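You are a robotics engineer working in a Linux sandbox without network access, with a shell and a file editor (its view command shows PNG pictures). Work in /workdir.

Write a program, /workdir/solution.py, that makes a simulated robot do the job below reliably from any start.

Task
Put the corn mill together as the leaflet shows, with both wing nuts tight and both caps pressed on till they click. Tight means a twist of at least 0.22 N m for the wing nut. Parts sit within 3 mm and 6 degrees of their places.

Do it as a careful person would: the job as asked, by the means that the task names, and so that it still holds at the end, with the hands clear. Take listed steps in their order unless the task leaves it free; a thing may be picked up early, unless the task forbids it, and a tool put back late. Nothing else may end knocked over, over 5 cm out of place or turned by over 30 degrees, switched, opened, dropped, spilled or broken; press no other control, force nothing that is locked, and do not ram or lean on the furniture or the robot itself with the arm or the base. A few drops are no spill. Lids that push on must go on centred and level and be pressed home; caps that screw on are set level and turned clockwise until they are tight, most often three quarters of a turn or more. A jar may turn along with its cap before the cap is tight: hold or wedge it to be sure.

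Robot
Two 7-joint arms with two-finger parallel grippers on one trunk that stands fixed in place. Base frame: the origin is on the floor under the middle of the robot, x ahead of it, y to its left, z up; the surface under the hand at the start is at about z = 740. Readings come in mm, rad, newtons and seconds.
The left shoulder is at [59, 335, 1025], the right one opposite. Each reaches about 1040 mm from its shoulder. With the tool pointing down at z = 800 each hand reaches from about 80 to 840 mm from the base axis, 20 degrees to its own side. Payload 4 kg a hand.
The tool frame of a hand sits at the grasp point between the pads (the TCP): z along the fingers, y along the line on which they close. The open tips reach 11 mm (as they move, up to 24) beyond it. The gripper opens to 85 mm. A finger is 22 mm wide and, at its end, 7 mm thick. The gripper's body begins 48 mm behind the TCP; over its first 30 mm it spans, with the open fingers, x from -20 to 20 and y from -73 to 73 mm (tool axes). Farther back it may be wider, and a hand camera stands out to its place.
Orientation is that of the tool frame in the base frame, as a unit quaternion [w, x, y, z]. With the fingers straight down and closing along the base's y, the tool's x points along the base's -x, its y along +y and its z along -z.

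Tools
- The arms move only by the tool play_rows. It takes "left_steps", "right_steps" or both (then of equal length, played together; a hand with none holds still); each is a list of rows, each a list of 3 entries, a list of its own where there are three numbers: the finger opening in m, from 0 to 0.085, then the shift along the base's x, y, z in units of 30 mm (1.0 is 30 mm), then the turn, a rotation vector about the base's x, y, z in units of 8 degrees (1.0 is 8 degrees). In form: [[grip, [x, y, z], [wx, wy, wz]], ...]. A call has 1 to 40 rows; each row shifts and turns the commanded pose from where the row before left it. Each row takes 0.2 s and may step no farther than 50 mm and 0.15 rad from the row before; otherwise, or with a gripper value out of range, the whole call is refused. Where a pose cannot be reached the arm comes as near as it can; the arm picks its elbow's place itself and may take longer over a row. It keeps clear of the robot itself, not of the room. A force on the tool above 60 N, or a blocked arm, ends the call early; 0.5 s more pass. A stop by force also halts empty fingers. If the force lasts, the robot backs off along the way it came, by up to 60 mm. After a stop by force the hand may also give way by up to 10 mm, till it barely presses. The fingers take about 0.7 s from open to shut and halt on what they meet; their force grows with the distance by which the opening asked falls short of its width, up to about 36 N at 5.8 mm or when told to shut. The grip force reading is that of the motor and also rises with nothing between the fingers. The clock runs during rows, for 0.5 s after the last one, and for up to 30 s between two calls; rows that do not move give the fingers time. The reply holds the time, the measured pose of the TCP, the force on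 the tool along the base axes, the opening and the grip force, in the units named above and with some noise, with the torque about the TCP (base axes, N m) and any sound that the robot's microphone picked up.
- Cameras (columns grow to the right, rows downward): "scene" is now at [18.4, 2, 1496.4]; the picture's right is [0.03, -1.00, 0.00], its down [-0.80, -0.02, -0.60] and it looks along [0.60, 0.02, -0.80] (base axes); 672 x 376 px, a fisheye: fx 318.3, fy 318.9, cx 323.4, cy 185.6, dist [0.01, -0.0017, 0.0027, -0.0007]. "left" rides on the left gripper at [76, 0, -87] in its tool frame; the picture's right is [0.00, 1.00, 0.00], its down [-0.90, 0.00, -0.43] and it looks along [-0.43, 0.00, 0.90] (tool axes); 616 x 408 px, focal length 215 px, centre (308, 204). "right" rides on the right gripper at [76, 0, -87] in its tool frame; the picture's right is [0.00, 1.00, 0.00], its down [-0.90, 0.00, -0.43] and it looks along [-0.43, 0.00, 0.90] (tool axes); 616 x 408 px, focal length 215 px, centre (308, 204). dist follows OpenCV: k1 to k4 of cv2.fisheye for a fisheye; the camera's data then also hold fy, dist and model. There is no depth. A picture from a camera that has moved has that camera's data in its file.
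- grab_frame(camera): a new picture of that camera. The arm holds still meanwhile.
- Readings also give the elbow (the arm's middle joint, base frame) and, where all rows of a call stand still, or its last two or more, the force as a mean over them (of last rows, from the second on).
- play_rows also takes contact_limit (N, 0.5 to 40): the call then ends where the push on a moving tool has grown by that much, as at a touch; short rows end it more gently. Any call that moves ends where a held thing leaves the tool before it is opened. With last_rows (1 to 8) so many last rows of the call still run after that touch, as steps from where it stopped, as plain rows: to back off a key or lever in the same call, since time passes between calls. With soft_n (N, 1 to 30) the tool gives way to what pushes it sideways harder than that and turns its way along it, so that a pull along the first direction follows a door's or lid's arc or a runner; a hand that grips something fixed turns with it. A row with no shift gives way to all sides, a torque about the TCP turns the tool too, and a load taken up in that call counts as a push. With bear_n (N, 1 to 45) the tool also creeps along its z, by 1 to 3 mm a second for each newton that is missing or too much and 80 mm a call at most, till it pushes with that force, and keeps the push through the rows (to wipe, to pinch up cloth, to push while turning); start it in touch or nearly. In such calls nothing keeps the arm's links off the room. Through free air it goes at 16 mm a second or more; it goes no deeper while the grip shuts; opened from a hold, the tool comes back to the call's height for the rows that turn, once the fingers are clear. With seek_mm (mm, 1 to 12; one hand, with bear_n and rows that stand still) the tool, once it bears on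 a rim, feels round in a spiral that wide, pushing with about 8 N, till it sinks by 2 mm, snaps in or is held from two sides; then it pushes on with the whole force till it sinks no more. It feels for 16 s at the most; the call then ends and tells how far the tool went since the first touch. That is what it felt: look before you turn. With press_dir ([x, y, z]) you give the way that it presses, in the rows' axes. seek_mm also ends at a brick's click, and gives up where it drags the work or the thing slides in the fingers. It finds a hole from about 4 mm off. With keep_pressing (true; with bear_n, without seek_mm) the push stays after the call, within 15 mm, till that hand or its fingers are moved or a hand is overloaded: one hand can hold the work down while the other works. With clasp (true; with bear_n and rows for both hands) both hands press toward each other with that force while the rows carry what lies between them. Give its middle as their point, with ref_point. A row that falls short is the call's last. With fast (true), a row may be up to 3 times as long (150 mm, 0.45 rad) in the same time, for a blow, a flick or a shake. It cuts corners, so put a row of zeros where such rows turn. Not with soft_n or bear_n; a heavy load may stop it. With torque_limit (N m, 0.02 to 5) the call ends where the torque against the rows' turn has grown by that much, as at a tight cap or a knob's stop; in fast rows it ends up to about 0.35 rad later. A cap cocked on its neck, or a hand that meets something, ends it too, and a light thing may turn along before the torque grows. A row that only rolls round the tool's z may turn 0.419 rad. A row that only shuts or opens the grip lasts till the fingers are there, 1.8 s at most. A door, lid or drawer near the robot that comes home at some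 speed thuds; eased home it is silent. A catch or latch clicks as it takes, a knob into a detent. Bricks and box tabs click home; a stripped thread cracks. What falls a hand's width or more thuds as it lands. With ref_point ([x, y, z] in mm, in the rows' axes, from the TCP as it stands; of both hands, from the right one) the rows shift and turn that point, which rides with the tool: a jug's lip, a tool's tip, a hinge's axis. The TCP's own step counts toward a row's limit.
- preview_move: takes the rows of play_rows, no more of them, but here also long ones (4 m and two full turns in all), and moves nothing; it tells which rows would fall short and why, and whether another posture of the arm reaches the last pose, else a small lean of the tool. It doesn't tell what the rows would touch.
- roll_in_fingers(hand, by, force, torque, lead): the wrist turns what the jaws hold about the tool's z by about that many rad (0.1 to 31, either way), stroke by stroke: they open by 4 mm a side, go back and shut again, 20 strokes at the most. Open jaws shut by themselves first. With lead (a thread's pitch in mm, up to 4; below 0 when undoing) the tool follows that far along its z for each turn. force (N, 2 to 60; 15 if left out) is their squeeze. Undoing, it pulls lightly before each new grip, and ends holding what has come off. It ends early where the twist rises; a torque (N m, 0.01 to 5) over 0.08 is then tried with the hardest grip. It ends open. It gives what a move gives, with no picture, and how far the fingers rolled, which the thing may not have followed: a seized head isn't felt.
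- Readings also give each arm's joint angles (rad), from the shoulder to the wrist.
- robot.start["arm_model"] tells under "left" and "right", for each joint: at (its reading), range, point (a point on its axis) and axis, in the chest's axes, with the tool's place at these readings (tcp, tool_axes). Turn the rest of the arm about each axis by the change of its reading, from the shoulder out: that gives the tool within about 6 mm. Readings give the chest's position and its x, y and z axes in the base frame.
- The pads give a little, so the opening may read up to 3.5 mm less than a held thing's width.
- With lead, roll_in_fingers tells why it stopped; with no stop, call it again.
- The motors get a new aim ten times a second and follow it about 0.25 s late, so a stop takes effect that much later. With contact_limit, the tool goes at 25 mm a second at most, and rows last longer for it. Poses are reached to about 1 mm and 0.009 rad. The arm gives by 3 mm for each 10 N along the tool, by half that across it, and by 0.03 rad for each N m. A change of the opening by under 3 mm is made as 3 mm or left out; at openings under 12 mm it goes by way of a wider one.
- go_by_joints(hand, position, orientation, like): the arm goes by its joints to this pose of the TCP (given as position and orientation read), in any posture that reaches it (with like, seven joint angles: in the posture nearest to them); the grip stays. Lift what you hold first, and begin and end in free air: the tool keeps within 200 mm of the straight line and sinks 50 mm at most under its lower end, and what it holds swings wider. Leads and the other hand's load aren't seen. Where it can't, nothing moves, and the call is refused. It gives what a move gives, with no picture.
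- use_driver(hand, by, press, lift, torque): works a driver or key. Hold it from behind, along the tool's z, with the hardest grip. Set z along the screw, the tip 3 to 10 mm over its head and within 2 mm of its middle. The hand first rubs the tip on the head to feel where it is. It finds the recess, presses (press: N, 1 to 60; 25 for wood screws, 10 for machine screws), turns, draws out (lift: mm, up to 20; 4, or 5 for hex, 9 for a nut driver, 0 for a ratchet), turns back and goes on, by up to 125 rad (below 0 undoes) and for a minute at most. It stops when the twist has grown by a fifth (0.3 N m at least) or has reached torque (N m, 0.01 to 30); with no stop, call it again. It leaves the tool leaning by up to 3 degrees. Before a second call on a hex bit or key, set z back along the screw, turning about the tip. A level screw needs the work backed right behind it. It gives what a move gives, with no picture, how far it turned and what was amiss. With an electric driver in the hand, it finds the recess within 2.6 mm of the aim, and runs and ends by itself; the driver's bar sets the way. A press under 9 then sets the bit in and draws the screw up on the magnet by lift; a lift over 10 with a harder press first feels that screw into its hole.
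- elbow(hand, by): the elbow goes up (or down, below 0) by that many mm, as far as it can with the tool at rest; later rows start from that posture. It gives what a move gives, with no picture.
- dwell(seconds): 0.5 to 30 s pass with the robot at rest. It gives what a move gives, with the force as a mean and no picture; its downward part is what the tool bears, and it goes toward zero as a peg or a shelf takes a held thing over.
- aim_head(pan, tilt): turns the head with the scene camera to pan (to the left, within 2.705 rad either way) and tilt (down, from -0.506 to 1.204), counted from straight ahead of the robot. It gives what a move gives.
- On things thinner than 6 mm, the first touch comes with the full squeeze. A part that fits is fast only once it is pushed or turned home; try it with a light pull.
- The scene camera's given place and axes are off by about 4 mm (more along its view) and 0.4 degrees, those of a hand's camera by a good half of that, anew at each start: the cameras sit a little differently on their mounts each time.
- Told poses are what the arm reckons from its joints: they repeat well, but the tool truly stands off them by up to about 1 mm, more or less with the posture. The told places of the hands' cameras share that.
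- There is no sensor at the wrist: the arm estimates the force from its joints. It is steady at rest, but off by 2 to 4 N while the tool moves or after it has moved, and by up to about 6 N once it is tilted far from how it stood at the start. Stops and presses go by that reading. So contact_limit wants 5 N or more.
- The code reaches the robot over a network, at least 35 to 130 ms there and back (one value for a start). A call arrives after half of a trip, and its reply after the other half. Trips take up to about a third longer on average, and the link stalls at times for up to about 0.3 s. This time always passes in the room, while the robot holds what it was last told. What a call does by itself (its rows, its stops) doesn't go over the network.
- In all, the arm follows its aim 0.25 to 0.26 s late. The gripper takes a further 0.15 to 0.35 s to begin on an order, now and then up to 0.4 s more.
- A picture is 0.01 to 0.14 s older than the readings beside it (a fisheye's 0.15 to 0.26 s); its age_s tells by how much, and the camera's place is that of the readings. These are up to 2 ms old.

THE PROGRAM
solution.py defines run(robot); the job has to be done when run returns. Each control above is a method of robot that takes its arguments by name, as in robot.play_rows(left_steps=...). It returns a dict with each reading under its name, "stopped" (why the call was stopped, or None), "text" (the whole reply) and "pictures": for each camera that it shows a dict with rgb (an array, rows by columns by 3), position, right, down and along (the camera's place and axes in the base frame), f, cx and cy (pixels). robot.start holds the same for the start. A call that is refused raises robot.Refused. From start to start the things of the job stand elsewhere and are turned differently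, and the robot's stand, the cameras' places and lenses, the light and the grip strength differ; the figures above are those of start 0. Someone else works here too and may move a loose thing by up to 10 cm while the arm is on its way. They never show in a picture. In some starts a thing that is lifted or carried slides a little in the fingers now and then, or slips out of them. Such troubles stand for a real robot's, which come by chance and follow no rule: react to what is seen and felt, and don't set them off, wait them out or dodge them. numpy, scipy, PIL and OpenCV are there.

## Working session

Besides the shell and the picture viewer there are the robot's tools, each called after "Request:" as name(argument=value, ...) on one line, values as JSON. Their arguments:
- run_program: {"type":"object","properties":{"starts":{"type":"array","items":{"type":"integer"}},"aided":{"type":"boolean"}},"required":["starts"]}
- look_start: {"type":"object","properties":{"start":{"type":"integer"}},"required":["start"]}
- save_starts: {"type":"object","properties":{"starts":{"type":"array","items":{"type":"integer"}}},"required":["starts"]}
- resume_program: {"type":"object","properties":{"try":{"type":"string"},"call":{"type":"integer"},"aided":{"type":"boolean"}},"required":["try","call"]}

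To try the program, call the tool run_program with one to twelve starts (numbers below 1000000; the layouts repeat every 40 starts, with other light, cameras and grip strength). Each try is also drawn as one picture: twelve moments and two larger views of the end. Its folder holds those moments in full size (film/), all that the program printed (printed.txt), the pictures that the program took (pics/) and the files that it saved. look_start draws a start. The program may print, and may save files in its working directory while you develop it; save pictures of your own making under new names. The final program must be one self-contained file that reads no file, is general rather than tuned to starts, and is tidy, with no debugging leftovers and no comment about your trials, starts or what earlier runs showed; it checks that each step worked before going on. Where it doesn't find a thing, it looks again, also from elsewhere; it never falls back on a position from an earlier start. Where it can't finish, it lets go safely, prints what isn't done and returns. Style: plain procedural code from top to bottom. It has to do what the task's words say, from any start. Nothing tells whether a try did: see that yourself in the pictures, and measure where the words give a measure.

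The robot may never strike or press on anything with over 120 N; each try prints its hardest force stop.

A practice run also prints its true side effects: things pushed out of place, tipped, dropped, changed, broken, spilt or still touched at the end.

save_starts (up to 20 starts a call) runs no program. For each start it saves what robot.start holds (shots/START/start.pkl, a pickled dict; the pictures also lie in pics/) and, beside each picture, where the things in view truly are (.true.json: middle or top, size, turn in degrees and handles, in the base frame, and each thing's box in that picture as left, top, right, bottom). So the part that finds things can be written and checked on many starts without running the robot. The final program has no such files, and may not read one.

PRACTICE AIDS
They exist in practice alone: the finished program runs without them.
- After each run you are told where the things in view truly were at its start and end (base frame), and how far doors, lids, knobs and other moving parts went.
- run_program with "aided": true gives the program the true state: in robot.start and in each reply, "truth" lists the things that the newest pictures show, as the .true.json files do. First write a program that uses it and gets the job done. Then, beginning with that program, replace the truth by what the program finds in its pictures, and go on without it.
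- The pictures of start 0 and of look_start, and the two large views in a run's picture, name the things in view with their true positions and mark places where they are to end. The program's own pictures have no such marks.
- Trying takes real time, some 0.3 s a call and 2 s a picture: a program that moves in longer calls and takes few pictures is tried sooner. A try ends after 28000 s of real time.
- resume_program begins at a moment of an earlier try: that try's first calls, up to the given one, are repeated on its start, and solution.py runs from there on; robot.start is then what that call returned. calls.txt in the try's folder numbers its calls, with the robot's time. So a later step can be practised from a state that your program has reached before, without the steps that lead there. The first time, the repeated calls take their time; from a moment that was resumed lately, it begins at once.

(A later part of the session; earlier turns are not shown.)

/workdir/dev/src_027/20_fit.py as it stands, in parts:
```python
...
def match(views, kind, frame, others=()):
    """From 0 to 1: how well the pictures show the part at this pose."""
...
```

Request:
run_program(starts=[40,41,44,45,46,49,51,59,42,53,56,47], aided=true)

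```text
start 40: the program ran to its end; ended at 1466 s after 640 calls; force stops 0; side effects: none; picture: runs/028_start40/film.png
truly, at the start (base frame, mm): corn mill base middle [671.0, 63.0, 832.0], turned -86.0 degrees; masa pan middle [670.0, 478.0, 768.0], turned 22.0 degrees; furrowed bed stone middle [695.0, 262.0, 769.0], turned -86.0 degrees; bronze bush middle [577.0, 116.0, 760.0], turned 92.0 degrees; bronze bush middle [574.0, 76.0, 760.0], turned 81.0 degrees; steel spindle middle [733.0, -103.0, 822.0], turned -86.0 degrees; runner stone middle [502.0, 435.0, 769.0], turned 15.0 degrees; feed worm middle [561.0, 176.0, 765.0], turned -114.0 degrees; corn hopper middle [480.0, 277.0, 780.0], turned -142.0 degrees; spacer tube middle [737.0, -163.0, 811.0], turned -86.0 degrees; spacer tube middle [740.0, -218.0, 811.0], turned -86.0 degrees; bridge bar middle [503.0, 31.0, 762.0], turned -86.0 degrees; washer middle [515.0, -148.0, 758.0], turned -86.0 degrees; washer middle [518.0, -198.0, 758.0], turned -86.0 degrees; crank arm middle [658.0, -192.0, 788.0], turned -86.0 degrees; wooden crank grip middle [736.0, -309.0, 772.0], turned 32.0 degrees
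truly, at the end (base frame, mm): corn mill base middle [671.0, 63.0, 832.0], turned -86.0 degrees; masa pan middle [671.0, 64.0, 784.0], turned 21.0 degrees; furrowed bed stone middle [671.0, 63.0, 793.0], turned -87.0 degrees; bronze bush middle [577.0, 116.0, 760.0], turned 92.0 degrees; steel spindle middle [703.0, -35.0, 791.0], turned 3.0 degrees; runner stone middle [502.0, 435.0, 769.0], turned 15.0 degrees; feed worm middle [561.0, 175.0, 765.0], turned -114.0 degrees; corn hopper middle [480.0, 277.0, 780.0], turned -142.0 degrees; spacer tube middle [737.0, -163.0, 811.0], turned -86.0 degrees; spacer tube middle [740.0, -218.0, 811.0], turned -86.0 degrees; bridge bar middle [503.0, 31.0, 762.0], turned -86.0 degrees; washer middle [598.0, -140.0, 751.0], turned -86.0 degrees; washer middle [520.0, -200.0, 758.0], turned -86.0 degrees; crank arm middle [650.0, 324.0, 788.0], turned -89.0 degrees; wing nut middle [599.0, -287.0, 760.0], turned 71.0 degrees; black spindle cap middle [514.0, -112.0, 758.0], turned -67.0 degrees
END False

start 41: the program ran to its end; ended at 1512 s after 736 calls; force stops 0; side effects: none; picture: runs/028_start41/film.png
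truly, at the start (base frame, mm): corn mill base middle [504.0, 4.0, 832.0], turned -96.0 degrees; masa pan middle [536.0, 395.0, 768.0], turned 77.0 degrees; furrowed bed stone middle [559.0, 210.0, 769.0], turned -60.0 degrees; bronze bush middle [403.0, 100.0, 760.0], turned -96.0 degrees; bronze bush middle [398.0, 50.0, 760.0], turned -96.0 degrees; steel spindle middle [536.0, -170.0, 822.0], turned -96.0 degrees; runner stone middle [366.0, 332.0, 769.0], turned 81.0 degrees; feed worm middle [392.0, -4.0, 765.0], turned -96.0 degrees; corn hopper middle [404.0, 206.0, 780.0], turned -96.0 degrees; spacer tube middle [530.0, -230.0, 811.0], turned -96.0 degrees; spacer tube middle [525.0, -284.0, 811.0], turned -96.0 degrees; bridge bar middle [333.0, 2.0, 762.0], turned -96.0 degrees; washer middle [314.0, -177.0, 758.0], turned -96.0 degrees; washer middle [309.0, -227.0, 758.0], turned -96.0 degrees; crank arm middle [448.0, -244.0, 788.0], turned -96.0 degrees; wooden crank grip middle [320.0, -336.0, 772.0], turned 177.0 degrees
truly, at the end (base frame, mm): corn mill base middle [504.0, 4.0, 832.0], turned -96.0 degrees; masa pan middle [504.0, 4.0, 784.0], turned 74.0 degrees; furrowed bed stone middle [504.0, 4.0, 793.0], turned -3.0 degrees; bronze bush middle [503.0, 5.0, 896.0], turned -95.0 degrees; runner stone middle [504.0, 5.0, 817.0], turned 174.0 degrees; feed worm middle [504.0, 5.0, 852.0], turned -110.0 degrees; corn hopper middle [504.0, 5.0, 852.0], turned -94.0 degrees; spacer tube middle [513.0, 102.0, 827.0], turned -112.0 degrees; spacer tube middle [494.0, -93.0, 827.0], turned -97.0 degrees; bridge bar middle [504.0, 5.0, 893.0], turned -96.0 degrees; crank arm middle [502.0, -13.0, 948.0], turned -96.0 degrees; wooden crank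 grip middle [495.0, -85.0, 953.0], turned -167.0 degrees; wing nut middle [514.0, 102.0, 909.0], turned -71.0 degrees; wing nut middle [494.0, -93.0, 909.0], turned 164.0 degrees; black spindle cap middle [504.0, 5.0, 941.0], turned -173.0 degrees; blue grip cap middle [495.0, -85.0, 984.0], turned 9.0 degrees
END True

start 44: the program ran to its end; ended at 1348 s after 576 calls; force stops 0; side effects: none; picture: runs/028_start44/film.png
truly, at the start (base frame, mm): corn mill base middle [463.0, 149.0, 832.0], turned -87.0 degrees; masa pan middle [477.0, 553.0, 768.0], turned -90.0 degrees; furrowed bed stone middle [467.0, 337.0, 769.0], turned 88.0 degrees; bronze bush middle [349.0, 228.0, 760.0], turned -87.0 degrees; bronze bush middle [351.0, 178.0, 760.0], turned -87.0 degrees; steel spindle middle [522.0, -18.0, 822.0], turned -87.0 degrees; runner stone middle [247.0, 471.0, 769.0], turned -169.0 degrees; feed worm middle [354.0, 123.0, 765.0], turned -87.0 degrees; corn hopper middle [291.0, 331.0, 780.0], turned 60.0 degrees; spacer tube middle [525.0, -78.0, 811.0], turned -87.0 degrees; spacer tube middle [528.0, -133.0, 811.0], turned -87.0 degrees; bridge bar middle [294.0, 120.0, 762.0], turned -87.0 degrees; washer middle [303.0, -60.0, 758.0], turned -87.0 degrees; washer middle [306.0, -109.0, 758.0], turned -87.0 degrees; crank arm middle [446.0, -105.0, 788.0], turned -87.0 degrees; wooden crank grip middle [591.0, -180.0, 762.0], turned -48.0 degrees
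truly, at the end (base frame, mm): corn mill base middle [463.0, 149.0, 832.0], turned -87.0 degrees; masa pan middle [462.0, 149.0, 784.0], turned -153.0 degrees; furrowed bed stone middle [463.0, 149.0, 793.0], turned 1.0 degrees; bronze bush middle [341.0, 283.0, 760.0], turned -118.0 degrees; steel spindle middle [463.0, 149.0, 870.0], turned -87.0 degrees; runner stone middle [463.0, 149.0, 817.0], turned -177.0 degrees; feed worm middle [463.0, 149.0, 852.0], turned 53.0 degrees; corn hopper middle [463.0, 148.0, 852.0], turned 61.0 degrees; spacer tube middle [468.0, 51.0, 827.0], turned -89.0 degrees; spacer tube middle [458.0, 246.0, 827.0], turned -84.0 degrees; bridge bar middle [294.0, 120.0, 762.0], turned -87.0 degrees; washer middle [303.0, -60.0, 758.0], turned -87.0 degrees; washer middle [306.0, -109.0, 758.0], turned -87.0 degrees; crank arm middle [447.0, -59.0, 788.0], turned -87.0 degrees; wooden crank grip middle [591.0, -180.0, 762.0], turned -48.0 degrees; wing nut middle [523.0, -238.0, 760.0], turned 8.0 degrees
END False

start 45: the program ran to its end; ended at 2547 s after 887 calls; force stops 0; side effects: none; picture: runs/028_start45/film.png
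truly, at the start (base frame, mm): corn mill base middle [584.0, 99.0, 832.0], turned -90.0 degrees; masa pan middle [602.0, 503.0, 768.0], turned 44.0 degrees; furrowed bed stone middle [633.0, 287.0, 769.0], turned -9.0 degrees; bronze bush middle [477.0, 204.0, 760.0], turned -139.0 degrees; bronze bush middle [474.0, 134.0, 760.0], turned -90.0 degrees; steel spindle middle [634.0, -71.0, 822.0], turned -90.0 degrees; runner stone middle [411.0, 454.0, 769.0], turned 127.0 degrees; feed worm middle [474.0, 79.0, 765.0], turned -90.0 degrees; corn hopper middle [464.0, 289.0, 780.0], turned -90.0 degrees; spacer tube middle [634.0, -131.0, 811.0], turned -90.0 degrees; spacer tube middle [634.0, -186.0, 811.0], turned -90.0 degrees; bridge bar middle [414.0, 79.0, 762.0], turned -90.0 degrees; washer middle [414.0, -101.0, 758.0], turned -90.0 degrees; washer middle [414.0, -151.0, 758.0], turned -90.0 degrees; crank arm middle [493.0, -319.0, 788.0], turned -4.0 degrees; wooden crank grip middle [528.0, -269.0, 772.0], turned -107.0 degrees
truly, at the end (base frame, mm): corn mill base middle [584.0, 99.0, 832.0], turned -90.0 degrees; masa pan middle [585.0, 98.0, 784.0], turned 47.0 degrees; furrowed bed stone middle [584.0, 99.0, 793.0], turned 3.0 degrees; bronze bush middle [474.0, 134.0, 760.0], turned -90.0 degrees; steel spindle middle [611.0, 144.0, 805.0], turned -151.0 degrees; runner stone middle [411.0, 454.0, 769.0], turned 127.0 degrees; feed worm middle [446.0, -112.0, 761.0], turned -3.0 degrees; corn hopper middle [464.0, 289.0, 780.0], turned -90.0 degrees; spacer tube middle [634.0, -131.0, 811.0], turned -90.0 degrees; spacer tube middle [634.0, -186.0, 811.0], turned -90.0 degrees; bridge bar middle [414.0, 79.0, 762.0], turned -90.0 degrees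; washer middle [413.0, -102.0, 758.0], turned -90.0 degrees; crank arm middle [543.0, -294.0, 788.0], turned -7.0 degrees; wooden crank grip middle [565.0, 380.0, 772.0], turned -122.0 degrees; wing nut middle [511.0, -182.0, 760.0], turned -171.0 degrees; black spindle cap middle [484.0, -61.0, 758.0], turned 73.0 degrees
END False

start 46: the program ran to its end; ended at 2201 s after 1060 calls; force stops 4, the hardest at 70 N; side effects: none; picture: runs/028_start46/film.png
truly, at the start (base frame, mm): corn mill base middle [495.0, 92.0, 832.0], turned -88.0 degrees; masa pan middle [493.0, 460.0, 768.0], turned 173.0 degrees; furrowed bed stone middle [554.0, 294.0, 769.0], turned 81.0 degrees; bronze bush middle [389.0, 55.0, 761.0], turned -177.0 degrees; bronze bush middle [452.0, 242.0, 760.0], turned 25.0 degrees; steel spindle middle [553.0, -76.0, 822.0], turned -88.0 degrees; runner stone middle [284.0, 399.0, 769.0], turned 179.0 degrees; feed worm middle [411.0, 260.0, 765.0], turned 88.0 degrees; corn hopper middle [292.0, 249.0, 780.0], turned 100.0 degrees; spacer tube middle [555.0, -136.0, 811.0], turned -88.0 degrees; spacer tube middle [558.0, -191.0, 811.0], turned -88.0 degrees; bridge bar middle [327.0, 64.0, 762.0], turned -88.0 degrees; washer middle [334.0, -116.0, 758.0], turned -88.0 degrees; washer middle [336.0, -166.0, 758.0], turned -88.0 degrees; crank arm middle [476.0, -163.0, 788.0], turned -88.0 degrees; wooden crank grip middle [402.0, -227.0, 772.0], turned 56.0 degrees
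truly, at the end (base frame, mm): corn mill base middle [496.0, 92.0, 832.0], turned -87.0 degrees; masa pan middle [496.0, 92.0, 784.0], turned 154.0 degrees; furrowed bed stone middle [496.0, 92.0, 793.0], turned 95.0 degrees; runner stone middle [496.0, 92.0, 817.0], turned 3.0 degrees; feed worm middle [496.0, 92.0, 852.0], turned 42.0 degrees; corn hopper middle [497.0, 92.0, 852.0], turned 111.0 degrees; spacer tube middle [491.0, 189.0, 827.0], turned -75.0 degrees; spacer tube middle [500.0, -7.0, 827.0], turned -84.0 degrees; bridge bar middle [496.0, 91.0, 893.0], turned -87.0 degrees; crank arm middle [329.0, 247.0, 788.0], turned -90.0 degrees; wooden crank grip middle [424.0, 309.0, 772.0], turned 9.0 degrees; wing nut middle [424.0, -111.0, 760.0], turned -120.0 degrees; black spindle cap middle [371.0, -34.0, 758.0], turned -91.0 degrees; blue grip cap middle [450.0, -304.0, 758.0], turned 37.0 degrees; cream drying board middle [436.0, 89.0, 753.0], turned -88.0 degrees; corn mill leaflet middle [775.0, 84.0, 873.0], turned -89.0 degrees
END False

start 49: the program ran to its end; ended at 1775 s after 794 calls; force stops 0; side effects: none; picture: runs/028_start49/film.png
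truly, at the start (base frame, mm): corn mill base middle [483.0, 94.0, 832.0], turned -89.0 degrees; masa pan middle [547.0, 497.0, 768.0], turned 152.0 degrees; furrowed bed stone middle [519.0, 291.0, 769.0], turned -89.0 degrees; bronze bush middle [372.0, 178.0, 760.0], turned -89.0 degrees; bronze bush middle [426.0, 246.0, 760.0], turned -172.0 degrees; steel spindle middle [535.0, -75.0, 822.0], turned -89.0 degrees; runner stone middle [325.0, 466.0, 769.0], turned 10.0 degrees; feed worm middle [374.0, 73.0, 765.0], turned -89.0 degrees; corn hopper middle [318.0, 278.0, 780.0], turned -54.0 degrees; spacer tube middle [536.0, -135.0, 811.0], turned -89.0 degrees; spacer tube middle [537.0, -190.0, 811.0], turned -89.0 degrees; bridge bar middle [314.0, 72.0, 762.0], turned -89.0 degrees; washer middle [316.0, -108.0, 758.0], turned -89.0 degrees; washer middle [316.0, -158.0, 758.0], turned -89.0 degrees; crank arm middle [456.0, -159.0, 788.0], turned -89.0 degrees; wooden crank grip middle [567.0, -228.0, 772.0], turned -96.0 degrees
truly, at the end (base frame, mm): corn mill base middle [483.0, 94.0, 832.0], turned -89.0 degrees; masa pan middle [484.0, 93.0, 784.0], turned 110.0 degrees; furrowed bed stone middle [483.0, 94.0, 793.0], turned -86.0 degrees; bronze bush middle [372.0, 178.0, 760.0], turned -89.0 degrees; steel spindle middle [483.0, 94.0, 870.0], turned 91.0 degrees; runner stone middle [483.0, 94.0, 817.0], turned -89.0 degrees; feed worm middle [349.0, 59.0, 761.0], turned -118.0 degrees; corn hopper middle [318.0, 278.0, 780.0], turned -54.0 degrees; spacer tube middle [386.0, -190.0, 811.0], turned -89.0 degrees; spacer tube middle [537.0, -190.0, 811.0], turned -90.0 degrees; bridge bar middle [314.0, 72.0, 762.0], turned -89.0 degrees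; washer middle [317.0, -108.0, 758.0], turned -110.0 degrees; washer middle [317.0, -158.0, 758.0], turned -66.0 degrees; crank arm middle [553.0, 483.0, 788.0], turned -45.0 degrees; wooden crank grip middle [919.0, -324.0, 752.0], turned -8.0 degrees; wing nut middle [384.0, -48.0, 760.0], turned 176.0 degrees
END False

start 51: the program ran to its end; ended at 1226 s after 518 calls; force stops 0; side effects: none; picture: runs/028_start51/film.png
truly, at the start (base frame, mm): corn mill base middle [556.0, 190.0, 832.0], turned -84.0 degrees; masa pan middle [569.0, 604.0, 768.0], turned -136.0 degrees; furrowed bed stone middle [573.0, 390.0, 769.0], turned -84.0 degrees; bronze bush middle [437.0, 263.0, 760.0], turned -84.0 degrees; bronze bush middle [443.0, 213.0, 760.0], turned -84.0 degrees; steel spindle middle [623.0, 26.0, 822.0], turned -84.0 degrees; runner stone middle [329.0, 587.0, 769.0], turned -3.0 degrees; feed worm middle [449.0, 158.0, 765.0], turned -84.0 degrees; corn hopper middle [332.0, 338.0, 780.0], turned -3.0 degrees; spacer tube middle [630.0, -34.0, 811.0], turned -84.0 degrees; spacer tube middle [635.0, -88.0, 811.0], turned -84.0 degrees; bridge bar middle [389.0, 152.0, 762.0], turned -84.0 degrees; washer middle [408.0, -27.0, 758.0], turned -84.0 degrees; washer middle [413.0, -77.0, 758.0], turned -84.0 degrees; crank arm middle [553.0, -65.0, 788.0], turned -84.0 degrees; wooden crank grip middle [511.0, -147.0, 772.0], turned -36.0 degrees
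truly, at the end (base frame, mm): corn mill base middle [556.0, 190.0, 832.0], turned -84.0 degrees; masa pan middle [557.0, 190.0, 784.0], turned -135.0 degrees; furrowed bed stone middle [556.0, 190.0, 793.0], turned -81.0 degrees; steel spindle middle [556.0, 189.0, 870.0], turned -84.0 degrees; runner stone middle [555.0, 189.0, 817.0], turned -174.0 degrees; feed worm middle [556.0, 189.0, 853.0], turned -53.0 degrees; corn hopper middle [555.0, 189.0, 852.0], turned -19.0 degrees; spacer tube middle [545.0, 288.0, 827.0], turned -98.0 degrees; spacer tube middle [567.0, 93.0, 827.0], turned -83.0 degrees; bridge bar middle [556.0, 190.0, 893.0], turned -84.0 degrees; washer middle [414.0, -88.0, 754.0], turned -84.0 degrees; crank arm middle [553.0, -65.0, 788.0], turned -84.0 degrees; wooden crank grip middle [383.0, 314.0, 772.0], turned -126.0 degrees; wing nut middle [445.0, -213.0, 760.0], turned 44.0 degrees; wing nut middle [642.0, -194.0, 760.0], turned 108.0 degrees; blue grip cap middle [670.0, -76.0, 758.0], turned -149.0 degrees
END False

start 59: the program ran to its end; ended at 1737 s after 718 calls; force stops 0; side effects: none; picture: runs/028_start59/film.png
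truly, at the start (base frame, mm): corn mill base middle [740.0, 79.0, 832.0], turned 78.0 degrees; masa pan middle [740.0, 459.0, 768.0], turned 136.0 degrees; furrowed bed stone middle [739.0, 273.0, 769.0], turned -94.0 degrees; bronze bush middle [600.0, 164.0, 760.0], turned 134.0 degrees; bronze bush middle [581.0, 121.0, 760.0], turned -94.0 degrees; steel spindle middle [727.0, -94.0, 822.0], turned -94.0 degrees; runner stone middle [556.0, 471.0, 769.0], turned -108.0 degrees; feed worm middle [577.0, 66.0, 765.0], turned -94.0 degrees; corn hopper middle [509.0, 282.0, 780.0], turned -12.0 degrees; spacer tube middle [723.0, -154.0, 811.0], turned -94.0 degrees; spacer tube middle [719.0, -209.0, 811.0], turned -94.0 degrees; bridge bar middle [517.0, 70.0, 762.0], turned -94.0 degrees; washer middle [505.0, -109.0, 758.0], turned -94.0 degrees; washer middle [502.0, -159.0, 758.0], turned -94.0 degrees; crank arm middle [641.0, -171.0, 788.0], turned -94.0 degrees; wooden crank grip middle [461.0, -312.0, 772.0], turned -128.0 degrees
truly, at the end (base frame, mm): corn mill base middle [740.0, 79.0, 832.0], turned 78.0 degrees; masa pan middle [740.0, 79.0, 784.0], turned 111.0 degrees; furrowed bed stone middle [740.0, 79.0, 793.0], turned -105.0 degrees; corn hopper middle [742.0, 80.0, 852.0], turned -9.0 degrees; spacer tube middle [720.0, -18.0, 827.0], turned -91.0 degrees; bridge bar middle [741.0, 79.0, 893.0], turned -102.0 degrees; crank arm middle [557.0, 201.0, 788.0], turned 6.0 degrees; wooden crank grip middle [579.0, -55.0, 772.0], turned 13.0 degrees; wing nut middle [735.0, -275.0, 760.0], turned 92.0 degrees; blue grip cap middle [470.0, -269.0, 758.0], turned 139.0 degrees; cream drying board middle [628.0, 83.0, 753.0], turned -94.0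 degrees; corn mill leaflet middle [944.0, -46.0, 873.0], turned -104.0 degrees
END False

start 42: the program ran to its end; ended at 3385 s after 1535 calls; force stops 1, the hardest at 60 N; side effects: none; picture: runs/028_start42/film.png
truly, at the start (base frame, mm): corn mill base middle [519.0, 127.0, 832.0], turned -85.0 degrees; masa pan middle [533.0, 506.0, 768.0], turned -87.0 degrees; furrowed bed stone middle [513.0, 329.0, 769.0], turned 123.0 degrees; bronze bush middle [402.0, 202.0, 760.0], turned -85.0 degrees; bronze bush middle [406.0, 152.0, 760.0], turned -85.0 degrees; steel spindle middle [583.0, -39.0, 822.0], turned -85.0 degrees; runner stone middle [321.0, 499.0, 769.0], turned -145.0 degrees; feed worm middle [403.0, 75.0, 765.0], turned 31.0 degrees; corn hopper middle [343.0, 321.0, 780.0], turned -120.0 degrees; spacer tube middle [588.0, -98.0, 811.0], turned -85.0 degrees; spacer tube middle [593.0, -153.0, 811.0], turned -85.0 degrees; bridge bar middle [351.0, 92.0, 762.0], turned -85.0 degrees; washer middle [366.0, -87.0, 758.0], turned -85.0 degrees; washer middle [370.0, -137.0, 758.0], turned -85.0 degrees; crank arm middle [510.0, -128.0, 788.0], turned -85.0 degrees; wooden crank grip middle [626.0, -236.0, 772.0], turned 94.0 degrees
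truly, at the end (base frame, mm): corn mill base middle [519.0, 127.0, 832.0], turned -85.0 degrees; masa pan middle [520.0, 126.0, 784.0], turned -103.0 degrees; furrowed bed stone middle [519.0, 127.0, 793.0], turned 98.0 degrees; runner stone middle [518.0, 126.0, 817.0], turned 4.0 degrees; feed worm middle [519.0, 127.0, 853.0], turned 91.0 degrees; corn hopper middle [518.0, 126.0, 852.0], turned -124.0 degrees; spacer tube middle [511.0, 225.0, 827.0], turned -55.0 degrees; spacer tube middle [527.0, 29.0, 827.0], turned -86.0 degrees; bridge bar middle [519.0, 127.0, 893.0], turned 95.0 degrees; crank arm middle [511.0, -128.0, 788.0], turned -85.0 degrees; wooden crank grip middle [419.0, 338.0, 772.0], turned 86.0 degrees; wing nut middle [560.0, -273.0, 760.0], turned -105.0 degrees; wing nut middle [474.0, -267.0, 760.0], turned 80.0 degrees; black spindle cap middle [429.0, -14.0, 758.0], turned -37.0 degrees; blue grip cap middle [360.0, -236.0, 758.0], turned -175.0 degrees; cream drying board middle [459.0, 122.0, 753.0], turned -85.0 degrees
END False

start 53: the program ran to its end; ended at 2011 s after 890 calls; force stops 0; side effects: none; picture: runs/028_start53/film.png
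truly, at the start (base frame, mm): corn mill base middle [606.0, 47.0, 832.0], turned 93.0 degrees; masa pan middle [682.0, 447.0, 768.0], turned 52.0 degrees; furrowed bed stone middle [619.0, 259.0, 769.0], turned -92.0 degrees; bronze bush middle [504.0, 154.0, 760.0], turned -60.0 degrees; bronze bush middle [500.0, 216.0, 760.0], turned -52.0 degrees; steel spindle middle [619.0, -109.0, 822.0], turned -92.0 degrees; runner stone middle [501.0, 437.0, 769.0], turned -175.0 degrees; feed worm middle [463.0, 69.0, 765.0], turned 70.0 degrees; corn hopper middle [417.0, 297.0, 780.0], turned -176.0 degrees; spacer tube middle [618.0, -169.0, 811.0], turned -92.0 degrees; spacer tube middle [616.0, -224.0, 811.0], turned -92.0 degrees; bridge bar middle [405.0, 49.0, 762.0], turned -92.0 degrees; washer middle [399.0, -131.0, 758.0], turned -92.0 degrees; washer middle [397.0, -181.0, 758.0], turned -92.0 degrees; crank arm middle [537.0, -189.0, 788.0], turned -92.0 degrees; wooden crank grip middle [517.0, -314.0, 772.0], turned 144.0 degrees
truly, at the end (base frame, mm): corn mill base middle [606.0, 47.0, 832.0], turned 93.0 degrees; masa pan middle [604.0, 47.0, 784.0], turned 68.0 degrees; furrowed bed stone middle [605.0, 47.0, 793.0], turned -89.0 degrees; runner stone middle [605.0, 46.0, 817.0], turned -88.0 degrees; feed worm middle [605.0, 47.0, 852.0], turned 131.0 degrees; corn hopper middle [606.0, 46.0, 852.0], turned 163.0 degrees; spacer tube middle [600.0, 145.0, 827.0], turned -103.0 degrees; spacer tube middle [610.0, -50.0, 827.0], turned -89.0 degrees; bridge bar middle [605.0, 48.0, 893.0], turned 93.0 degrees; washer middle [395.0, -182.0, 758.0], turned -92.0 degrees; crank arm middle [423.0, 169.0, 788.0], turned -75.0 degrees; wooden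 crank grip middle [499.0, 243.0, 772.0], turned -135.0 degrees; wing nut middle [369.0, -220.0, 760.0], turned 129.0 degrees; wing nut middle [457.0, -316.0, 760.0], turned 145.0 degrees; black spindle cap middle [468.0, -174.0, 758.0], turned 37.0 degrees; blue grip cap middle [396.0, -309.0, 758.0], turned 40.0 degrees
END False

start 56: the program ran to its end; ended at 1861 s after 685 calls; force stops 0; side effects: none; picture: runs/028_start56/film.png
truly, at the start (base frame, mm): corn mill base middle [580.0, 97.0, 832.0], turned -88.0 degrees; masa pan middle [597.0, 484.0, 768.0], turned 80.0 degrees; furrowed bed stone middle [631.0, 315.0, 769.0], turned -174.0 degrees; bronze bush middle [468.0, 178.0, 760.0], turned -88.0 degrees; bronze bush middle [469.0, 128.0, 760.0], turned -88.0 degrees; steel spindle middle [635.0, -72.0, 822.0], turned -88.0 degrees; runner stone middle [422.0, 495.0, 769.0], turned 149.0 degrees; feed worm middle [471.0, 73.0, 765.0], turned -88.0 degrees; corn hopper middle [454.0, 283.0, 780.0], turned -88.0 degrees; spacer tube middle [637.0, -132.0, 811.0], turned -88.0 degrees; spacer tube middle [639.0, -187.0, 811.0], turned -88.0 degrees; bridge bar middle [411.0, 72.0, 762.0], turned -88.0 degrees; washer middle [416.0, -108.0, 758.0], turned -88.0 degrees; washer middle [418.0, -158.0, 758.0], turned -88.0 degrees; crank arm middle [558.0, -157.0, 788.0], turned -88.0 degrees; wooden crank grip middle [588.0, -265.0, 772.0], turned -169.0 degrees
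truly, at the end (base frame, mm): corn mill base middle [580.0, 97.0, 832.0], turned -88.0 degrees; masa pan middle [580.0, 97.0, 784.0], turned 46.0 degrees; furrowed bed stone middle [580.0, 97.0, 793.0], turned 179.0 degrees; bronze bush middle [600.0, 154.0, 781.0], turned -10.0 degrees; bronze bush middle [469.0, 128.0, 760.0], turned -88.0 degrees; steel spindle middle [467.0, -205.0, 756.0], turned 89.0 degrees; runner stone middle [523.0, 228.0, 779.0], turned -166.0 degrees; feed worm middle [471.0, 73.0, 765.0], turned -88.0 degrees; corn hopper middle [372.0, 248.0, 792.0], turned -72.0 degrees; spacer tube middle [571.0, 396.0, 811.0], turned -88.0 degrees; spacer tube middle [639.0, -187.0, 811.0], turned -88.0 degrees; bridge bar middle [411.0, 72.0, 762.0], turned -88.0 degrees; washer middle [418.0, -110.0, 758.0], turned -89.0 degrees; washer middle [418.0, -158.0, 758.0], turned -88.0 degrees; crank arm middle [559.0, -158.0, 788.0], turned -87.0 degrees; wooden crank grip middle [588.0, -265.0, 772.0], turned -169.0 degrees
END False

start 47: the program ran to its end; ended at 2695 s after 944 calls; force stops 0; side effects: none; picture: runs/028_start47/film.png
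truly, at the start (base frame, mm): corn mill base middle [526.0, 87.0, 832.0], turned -94.0 degrees; masa pan middle [621.0, 442.0, 768.0], turned -70.0 degrees; furrowed bed stone middle [578.0, 281.0, 769.0], turned -94.0 degrees; bronze bush middle [422.0, 180.0, 760.0], turned -94.0 degrees; bronze bush middle [440.0, 139.0, 760.0], turned 18.0 degrees; steel spindle middle [563.0, -86.0, 822.0], turned -94.0 degrees; runner stone middle [393.0, 459.0, 769.0], turned -177.0 degrees; feed worm middle [414.0, 75.0, 765.0], turned -94.0 degrees; corn hopper middle [379.0, 288.0, 780.0], turned 53.0 degrees; spacer tube middle [558.0, -146.0, 811.0], turned -94.0 degrees; spacer tube middle [554.0, -201.0, 811.0], turned -94.0 degrees; bridge bar middle [355.0, 80.0, 762.0], turned -94.0 degrees; washer middle [341.0, -100.0, 758.0], turned -94.0 degrees; washer middle [337.0, -150.0, 758.0], turned -94.0 degrees; crank arm middle [444.0, -354.0, 788.0], turned -115.0 degrees; wooden crank grip middle [404.0, -239.0, 772.0], turned -63.0 degrees
truly, at the end (base frame, mm): corn mill base middle [526.0, 87.0, 832.0], turned -94.0 degrees; masa pan middle [525.0, 88.0, 784.0], turned -80.0 degrees; furrowed bed stone middle [526.0, 87.0, 793.0], turned -91.0 degrees; bronze bush middle [419.0, 13.0, 760.0], turned -50.0 degrees; bronze bush middle [526.0, 87.0, 810.0], turned 29.0 degrees; steel spindle middle [531.0, -18.0, 789.0], turned -147.0 degrees; runner stone middle [393.0, 459.0, 769.0], turned -177.0 degrees; feed worm middle [412.0, -86.0, 765.0], turned 85.0 degrees; corn hopper middle [379.0, 288.0, 780.0], turned 53.0 degrees; spacer tube middle [531.0, 407.0, 811.0], turned -94.0 degrees; spacer tube middle [582.0, 302.0, 811.0], turned -94.0 degrees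; bridge bar middle [355.0, 80.0, 762.0], turned -94.0 degrees; washer middle [444.0, -119.0, 751.0], turned 33.0 degrees; crank arm middle [445.0, -355.0, 788.0], turned -115.0 degrees; wooden crank grip middle [404.0, -239.0, 772.0], turned -63.0 degrees; wing nut middle [323.0, -244.0, 760.0], turned -94.0 degrees
END False
```

```bash
cd /workdir/dev; cat > drops.py <<'E'
import glob,re,sys
rows=[]
for d in sorted(glob.glob('/workdir/runs/%s*'%sys.argv[1])):
    cur=None;mode='R';step=0
    for l in open(d+'/log.txt'):
        l=l.strip();w=None
        if l.startswith('== step'):
            s=int(l.split()[2].rstrip('h'))
            if s!=step: cur=None
            step=s;mode='V' if 'virtual' in l else mode
        elif l.startswith('DROP'):
            m=re.match(r'DROP (.*?) ([\d.]+) \[(.*)\] view (\d+)',l)
            cur=[m[1][:7],d.split('start')[1],mode+str(step),'v'+m[4]];rows.append(cur)
        elif l.startswith('RESULT'):
            w=re.sub(r'\s+',' ',re.sub(r'RESULT .*?(?=good|WRONG|MISSED|unseen)|\.0|\.(?=[ \]])|ilt |iews ','',l)).replace('[ ','[')
        elif l.startswith(('TROUBLE','VIRTUAL','Traceback','missed','GIVE')) and 'slipped' not in l:
            w='|'+('m' if l[0]=='m' else 'X' if l[0]=='G' else re.sub(r'\s+',' ',re.sub(r'VIRTUAL OK [a-z ]*','ok',l.replace('TROUBLE ','').replace('the ','')))[:26])
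        if w:
            if cur is None: cur=['~',d.split('start')[1],mode+str(step)];rows.append(cur)
            if w not in cur[4:] or w=='|m': cur.append(w)
for r in sorted(rows): print(*r)
E
python3 drops.py 028 | cut -c1-190
```

```text
black c 47 V16 v301 good [-59 -12 29] t6 v27 |no hand can bring black ca
black c 53 V16 v221 unseen ([106 -141 8] 0) v6 |m unseen ([158 -135 8] 0) v6 |okNone
black c 56 V16 v212 unseen ([121 -105 8] 0) v6 |m |okNone
black c 59 V16 v183 MISSED [-0 1 192] t0 v37 |black cap is not to be fou
blue ca 40 V18 v206 good [354 -146 8] t0 v6 |ok([-119.3 -363.8 -254.8] 
blue ca 44 V18 v163 unseen False v33 |blue cap is not to be foun
bridge 59 R9 v92 good [57 -218 12] t0 v6
bush 40 R2 v45 good [163 -99 10] t0 v6
bush 42 R10 v171 good [-34 -109 10] t0 v6
bush 42 R2 v39 good [-32 -79 10] t180 v6
bush 46 R2 v31 good [84 -63 10] t180 v6
bush 53 R2 v31 good [-81 -44 26] t0 v6
bush 56 R2 v31 MISSED [-56 22 31] t90 v36 |bush is not to be found 69 |X
crank 40 V15 v192 good [-261 0 38] t0 v6 |ok([ 0.3 -0.5 0.6] 0)
crank 41 R15 v166 good [254 -28 38] t0 v6
crank 42 V15 v453 good [253 -28 38] t0 v6 |ok([-0.2 0.7 0.3] 0)
crank 44 V15 v149 good [207 -22 38] t0 v6 |ok([0.5 0.9 0.8] 0)
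crank 45 V15 v254 good [385 -80 12] t90 v6 |m |m good [384 -80 12] t90 v24 |m
crank 46 V15 v291 good [-159 -161 38] t0 v6 |ok([-0.4 0.3 0.1] 0)
crank 47 V15 v287 good [447 -47 38] t0 v6 |ok([-0.8 0.6 -0.1] 0)
crank 49 V15 v214 good [-387 72 38] t0 v6 |ok([0.3 0.1 0.4] 0)
crank 51 V15 v164 good [254 -32 38] t0 v6 |ok([ 0.2 -1.2 0.1] 0)
crank 53 V15 v207 good [-131 -175 38] t0 v6 |ok([-0.5 0.7 0.2] 0)
crank 56 V15 v198 good [254 -30 38] t0 v6 |ok([-0.3 0.5 0.2] 0)
crank 59 V15 v149 good [-0 -173 19] t165 v6 good [-170 -180 19] t165 v6 |m |m
grip 42 V17 v467 good [173 8 12] t90 v30 |ok([-1. 0.2 0.4] 0)
grip 46 V17 v305 good [316 -105 22] t0 v6 good [318 -140 12] t90 v21 |ok([-1.5 0.2 -0. ] 180)
grip 49 V17 v228 MISSED [422 432 2] t90 v33 |grip is not to be found
grip 53 V17 v245 good [149 -86 12] t90 v36 |ok([ 2.2 -0.6 -0. ] 180)
grip 59 V17 v223 good [440 -191 22] t0 v6 |ok([-0.5 -0.5 -0.1] 0)
runner  42 R4 v83 good [-389 -165 19] t0 v6
runner  56 V4 v104 WRONG [-133 -53 29] t12 v36 |m MISSED [-133 -53 29] t12 v36 |runner stone is not to be 
spindle 40 R3 v61 good [100 26 41] t59 v5 |no hand can bring spindle  WRONG [100 26 41] t59 v2 |m |m WRONG [100 26 41] t59 v7 |m WRONG [100 26 41] t59 v10 |m |spindle could not be picke |X
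spindle 41 R3 v37 good [170 49 72] t0 v6
spindle 42 R3 v71 good [-1 -0 120] t0 v6
spindle 44 R3 v37 good [170 53 72] t0 v18
spindle 45 R3 v41 WRONG [-45 27 56] t87 v14 |m WRONG [-45 27 56] t87 v3 |m |m |m |m |spindle could not be picke WRONG [-45 27 56] t87 v26 |m |m WRONG [-45 27 56] t87 v33 |no hand can bring s
spindle 46 R3 v55 good [170 50 72] t0 v6
spindle 47 R3 v41 good [104 14 39] t60 v9 |no hand can bring spindle  WRONG [104 14 39] t60 v45 |m WRONG [104 14 39] t60 v36 |m WRONG [104 14 39] t60 v15 |spindle could not be picke |X
spindle 49 R3 v37 WRONG [133 -14 12] t98 v9 good [-199 40 6] t91 v6
spindle 51 R3 v37 good [174 53 72] t4 v27
spindle 53 R3 v47 good [156 4 72] t0 v9
spindle 56 V3 v72 good [230 101 7] t102 v12 |ok([-0.1 0.8 -0.5] 0)
spindle 59 R3 v37 good [0 -1 120] t0 v5
tube 42 R7 v135 good [162 93 9] t90 v6
tube 49 V7 v131 good [285 51 61] t0 v6 |ok([ 0.1 -0.4 -0.7] 0)
tube 49 V8 v145 good [284 -100 61] t0 v6 |ok([-0.2 -0.2 -0. ] 0)
washer 40 V11 v126 good [104 -134 1] t0 v15 |m good [103 -133 1] t0 v6 |m good [108 -134 1] t0 v6 |m |m good [110 -133 1] t0 v6 |m
washer 40 V12 v178 good [250 -169 8] t0 v6 |ok([-1.1 0. -0.2] 0)
washer 42 R12 v195 good [169 -77 1] t0 v9 |m |m good [171 -79 1] t0 v6 |m |m good [170 -78 1] t0 v6 |m |m good [168 -80 1] t0 v6 |m |m good [172 -84 1] t0 v6 |m |m good [170 -85 1] t0 v9 |m 
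washer 45 V11 v226 good [201 -170 8] t0 v6 |ok([ 0.2 -0.5 -0.5] 0)
washer 45 V12 v240 good [250 -172 8] t0 v6 |ok([-0.4 0.6 -0.1] 0)
washer 46 R11 v163 good [201 -170 8] t0 v6
washer 46 R12 v179 good [150 -58 1] t180 v6 |m |m good [151 -53 1] t180 v6 |m |m good [167 -49 1] t180 v6 good [174 -36 1] t180 v6 |m |m good [175 -35 1] t180 v6 |m |m good [173 -36 1] t180 
washer 47 V11 v205 WRONG [-56 -26 21] t0 v33 |no hand can bring washer t
washer 47 V12 v249 good [218 -59 1] t180 v6 |m |m good [222 -61 1] t180 v6 |m |m good [212 -65 1] t180 v6 |m
washer 49 V11 v159 good [201 -169 8] t0 v6 |ok([0.9 0.7 0.9] 0)
washer 49 V12 v173 good [252 -170 8] t0 v6 |ok([-0.3 -0.6 0.8] 0)
washer 51 R11 v126 good [199 -173 8] t0 v6
washer 51 R12 v142 good [261 -172 4] t28 v6 |no hand can bring washer t |X
washer 53 R11 v132 good [114 -171 1] t0 v6 |m |m good [112 -172 1] t0 v6 |m |m WRONG [110 -171 1] t0 v18 |no hand can bring washer t WRONG [110 -171 1] t0 v9 |X
washer 53 V12 v193 good [217 -222 8] t0 v6 |ok([-0.2 0.5 0. ] 0)
washer 56 V11 v184 good [202 -169 8] t0 v6 |ok([ 0.6 0.6 -0.1] 0)
washer 59 R12 v125 good [216 -184 1] t180 v12 |no hand can bring washer t good [216 -184 1] t180 v6 |X
wing nu 46 V14 v277 good [371 -132 10] t0 v6 |ok([-121.9 -278.3 -185. ] 
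wing nu 49 V14 v187 good [389 -81 7] t125 v6 good [374 -166 10] t0 v6 |ok([-0.1 -0.4 0.1] 0)
worm 42 R5 v103 good [109 -99 11] t90 v6
worm 44 R5 v75 good [50 -120 11] t90 v6
worm 45 V5 v179 good [10 -60 57] t46 v33 |ok([-0.2 -1.1 0.4] 0)
worm 46 R5 v81 good [-198 -92 11] t90 v6 good [-210 -38 11] t90 v6
worm 47 V5 v191 good [20 -110 15] t0 v6 |ok([-0.8 0.2 -0. ] 0)
worm 49 R5 v109 good [34 -135 11] t90 v6 |no hand can bring worm to  |X
worm 53 R5 v76 good [1 -1 102] t1 v15
~ 40 R1 good [-197 34 19] t0 v6
~ 41 R11 good [200 -170 8] t0 v6
~ 42 R0 good [-337 9 18] t0 v6
~ 44 R8 good [230 51 61] t0 v9
~ 44 R9 |no hand can bring bridge t good [21 -168 12] t0 v6 |no hand can bring bridge t |X
~ 46 R8 |tube does not go down 137
~ 59 R4 good [-266 -241 19] t0 v6
```

```bash
cd /workdir/dev; export OMP_NUM_THREADS=1; W=170 ./st 028_start44 9 14; echo; W=200 ./st 028_start46 8 34 | tail -22; echo; grep -B3 -A3 -E "above|60 N|over 6" /workdir/runs/028_start46/log.txt | cut -c1-210 | head -24
```

```text
== step 9 bridge call 362 t 849.7
   measured base 123 [-0.56 -1.4 0. ] <460.8 148.3 750.0 yaw -87.4> 0.61
   lean [122, 123] [0.8 0.27] 0.2381 0.2216
   plan bridge inf None None
   plan bridge inf None None
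   plan bush 2.203 (right 22 347.5 0 0 42) <340.6 281.6 750.0 yaw -30.0>
   sight bush [124] 1.04 [0.68] <351.1 178.2 750.0> [0.98 0.61 0. ]
      askew bush 0.9791 0.9769 0.761 <351.3 177.9 750.6 yaw 0.0 tilt 1.0>
   sight bush [124, 125] 0.98 [0.68 0.61] <351.2 178.0 750.0> [ 0.13 -0.15 0. ]
   gripped bush 126 21.1 moved [0.56 0.39 0. ] held [-0.19 0.54 36.7 ] 0.44
   load 127 slide 0 gain 0 
   plan bridge inf None None
   plan bridge inf None None
TROUBLE no hand can bring the bridge to its place 128

    #392 820.7 r cont=9 [499.9 -6.2 894.7] yaw -130.5 F [-1.3 -1.4 -0.5] Tz 0.24 gap 17.2 | STOP5: force
   lower 16 -> 24.4 [ 0.4 -0.18]
   load 129 slide -9 gain 0.15 
    #394 838.1 r bear=10 seek=4 [500.8 -5.3 894.4] yaw -131.0 F [-14.6 -5.8 9.9] Tz 0.39 gap 17.2 | went: [1.0, 0.7, -0.4]
   sought 24.1 [-0.57 -0.4 ]
    #395 839.6 r cont=9 [500.9 -5.7 894.4] yaw -130.6 F [-4.7 -0.9 0.9] Tz 0.36 gap 17.2 | STOP5: force
   lower 16 -> 24.1 [0.43 0.14]
   load 130 slide -8 gain 0.13 
    #397 850.2 r bear=10 seek=4 [500.4 -5.2 894.2] yaw -131.5 F [-0.7 -1.1 -0.5] Tz 0.43 gap 17.2 | went: [-0.5, 0.5, -0.1] / STOP3: it sank and bears again, or is held from two sides
   sought 23.9 [0.89 0.82]
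    #398 851.7 r cont=9 [500.4 -5.2 894.2] yaw -130.2 F [-1.6 -0.9 -1.1] Tz 0.45 gap 17.2 | STOP4: force
   lower 16 -> 23.9 [1.12 0.93]
   load 131 slide -8 gain 0.07 
    #400 859.3 r bear=10 seek=4 [499.4 -6.5 894.2] yaw -130.7 F [-0.7 -0.1 -1.8] Tz 0.37 gap 17.2 | went: [-1.0, -1.2, -0.1] / STOP3: it sank and bears again, or is held from two sides
   sought 23.9 [2.02 1.82]
   load 132 slide -3.5 gain 0.07 
   measured base 132 [0.35 0.2 0. ] <496.2 91.5 750.0 yaw -87.5> 0.69
   post [-0.12 -0.05] 0.57
    #405 869 r cont=9 [ 499.7 -5.2 1042.9] yaw -130.2 F [-1.3 -1.2 0.2] Tz 0.27 gap 17.2 | STOP4: force
   lower 16 -> 172.6 [-0.3 1.11]
   load 133 slide 6 gain 0.09 
    #407 883.6 r bear=10 seek=4 [501. -5.7 962.8] yaw -130.3 F [-0.6 -0.6 -1.2] Tz 0.38 gap 17.2 | went: [1.1, 0.1, -80.3]

   sight washer [190, 191] 1.37 [0.8 0.79] <447.5 -61.0 750.0 yaw 0.0 tilt 0.0> [ 0.12 -0.18 0. ]
    #588 1259 l cont=9 [447.4 -60.6 774.3] yaw 17.5 F [-1.2 1.1 0.6] Tz 0.29 gap 24 | 
    #589 1260 l bear=7 keep=True [447.5 -60.7 774.2] yaw 17.5 F [-2.8 3.2 7.3] Tz 0.31 gap 24 | 
    #590 1262 l  [447.7 -61.5 775.6] yaw 17.4 F [-2.1 1.5 1.2] Tz 0.06 gap 0 | stopped in row 1 (left hand): the force on the tool passed its limit at 60 N (the readings are from after the stop); the commanded 
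   missed washer 0 [ 0.22 -0.51 2.64] 192
   try washer [ 334.25 -115.33] 0.34 <342.0 -114.9 757.0 yaw 0.0 tilt 0.0>
   try washer [ 336.38 -165.28] 0.47 <344.3 -167.4 750.0 yaw 0.0 tilt 0.0>
--
   sight washer [233, 234] 0.99 [0.39 0.77] <465.5 -82.3 750.0 yaw 0.0 tilt 0.0> [0.19 0.03 0. ]
    #723 1513 l cont=9 [465.4 -82.2 773.5] yaw 32.4 F [ 0.8 0.5 -1.3] Tz 0.21 gap 36 | 
    #724 1514 l bear=7 keep=True [465.7 -82.7 773. ] yaw 32.4 F [-0.9 1.8 8.1] Tz 0.2 gap 36.8 | 
    #725 1516 l  [466.8 -83. 775.6] yaw 32.4 F [-0.7 -0.8 -2.4] Tz -0.04 gap 0 | stopped in row 1 (left hand): the force on the tool passed its limit at 60 N (the readings are from after the stop); the commande
   missed washer 0 [ 1.27 -0.75 2.64] 235
   try washer [ 334.25 -115.33] 0.35 <342.3 -115.0 757.0 yaw 0.0 tilt 0.0>
   try washer [ 336.38 -165.28] 0.38 <344.3 -164.7 757.0 yaw 0.0 tilt 0.0>
--
   sight washer [259, 260] 1.17 [0.72 0.63] <455.9 -84.2 750.0 yaw 0.0 tilt 0.0> [-0.03 -0.14 0. ]
    #806 1675 r cont=9 [456.2 -84.1 773.1] yaw -162.6 F [-0.9 0. -1.7] Tz 0.45 gap 36 | 
    #807 1676 r bear=7 keep=True [456.2 -83.9 773. ] yaw -162.6 F [-2.7 -1.1 6.9] Tz 0.45 gap 36 | 
    #808 1678 r  [457.4 -83.3 775.5] yaw -162.6 F [-2. -1.1 -0.6] Tz 0.35 gap 0 | stopped in row 1 (right hand): the force on the tool passed its limit at 60 N (the readings are from after the stop); the comman
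   missed washer 0 [1.53 0.85 2.54] 261
   try washer [ 334.25 -115.33] 0.32 <342.2 -115.5 750.0 yaw 0.0 tilt 0.0>
   try washer [ 336.38 -165.28] 0.35 <344.3 -164.7 757.0 yaw 0.0 tilt 0.0>
```

```bash
cd /workdir/dev; W=210 ./st 028_start42 12 60 | tail -44 | grep -v -E "sight|plan|seek|closer" | head -24
```

```text
      askew washer 1.443 1.448 0.4566 <454.1 -47.8 750.4 yaw 0.0 tilt 0.6>
    #642 1451 r bear=7 keep=True [454.6 -48. 772.8] yaw 139.8 F [-1.2 -0.5 7.4] Tz -0.07 gap 36.4 | 
    #643 1453 r  [455.2 -47.3 775.3] yaw 139.8 F [ 0. -0.7 3.1] Tz -0.1 gap 0 | STOP1: the force on the tool passed its limit at 60 N (the readings are from after the stop)
   missed washer 0 [1.25 0.31 2.34] 208
      askew washer 1.231 1.242 0.5875 <452.4 -50.1 750.4 yaw -0.0 tilt 1.5>
    #653 1465 r bear=7 keep=True [452.7 -50.7 773.8] yaw -160.2 F [-2. -2.2 6.7] Tz -0.19 gap 24.1 | 
   missed washer 0 [1.56 1.02 2.64] 211
      on guide 0.3523 <530.2 27.0 898.7 yaw -85.5>
RESULT washer good [171. -79. 1.] tilt 0 views 6
      askew washer 1.145 1.141 0.3821 <452.6 -50.5 750.1 yaw -0.0 tilt 2.3>
    #679 1510 r bear=7 keep=True [452.9 -49.8 773. ] yaw 79.7 F [-1.2 -1.2 7.7] Tz -0.03 gap 36.4 | 
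   missed washer 0 [1.49 0.74 2.24] 220
      askew washer 1.06 1.085 1.622 <453.9 -51.0 748.8 yaw 0.1 tilt 3.0>
    #692 1533 r bear=7 keep=True [453.3 -50.3 773. ] yaw -40.0 F [-2.6 -2.2 8.2] Tz -0.01 gap 36.4 | 
   missed washer 0 [1. 1.31 2.44] 223
      on guide 0.3274 <529.8 26.7 899.5 yaw -85.5>
RESULT washer good [170. -78. 1.] tilt 0 views 6
      askew washer 1.167 1.167 0.5195 <454.0 -49.9 749.5 yaw -0.0 tilt 0.2>
    #719 1589 l bear=7 keep=True [454.2 -50.5 773.1] yaw 19.8 F [-0.8 0. 7.5] Tz 0.09 gap 36.4 | 
   missed washer 0 [ 1.6 -1.57 2.64] 232
      askew washer 1.265 1.293 1.598 <453.1 -49.1 748.8 yaw -0.0 tilt 3.1>
    #732 1612 l bear=7 keep=True [453.5 -48.8 772.8] yaw -100.1 F [-0.3 2.3 8.3] Tz 0.05 gap 36.4 | 
```

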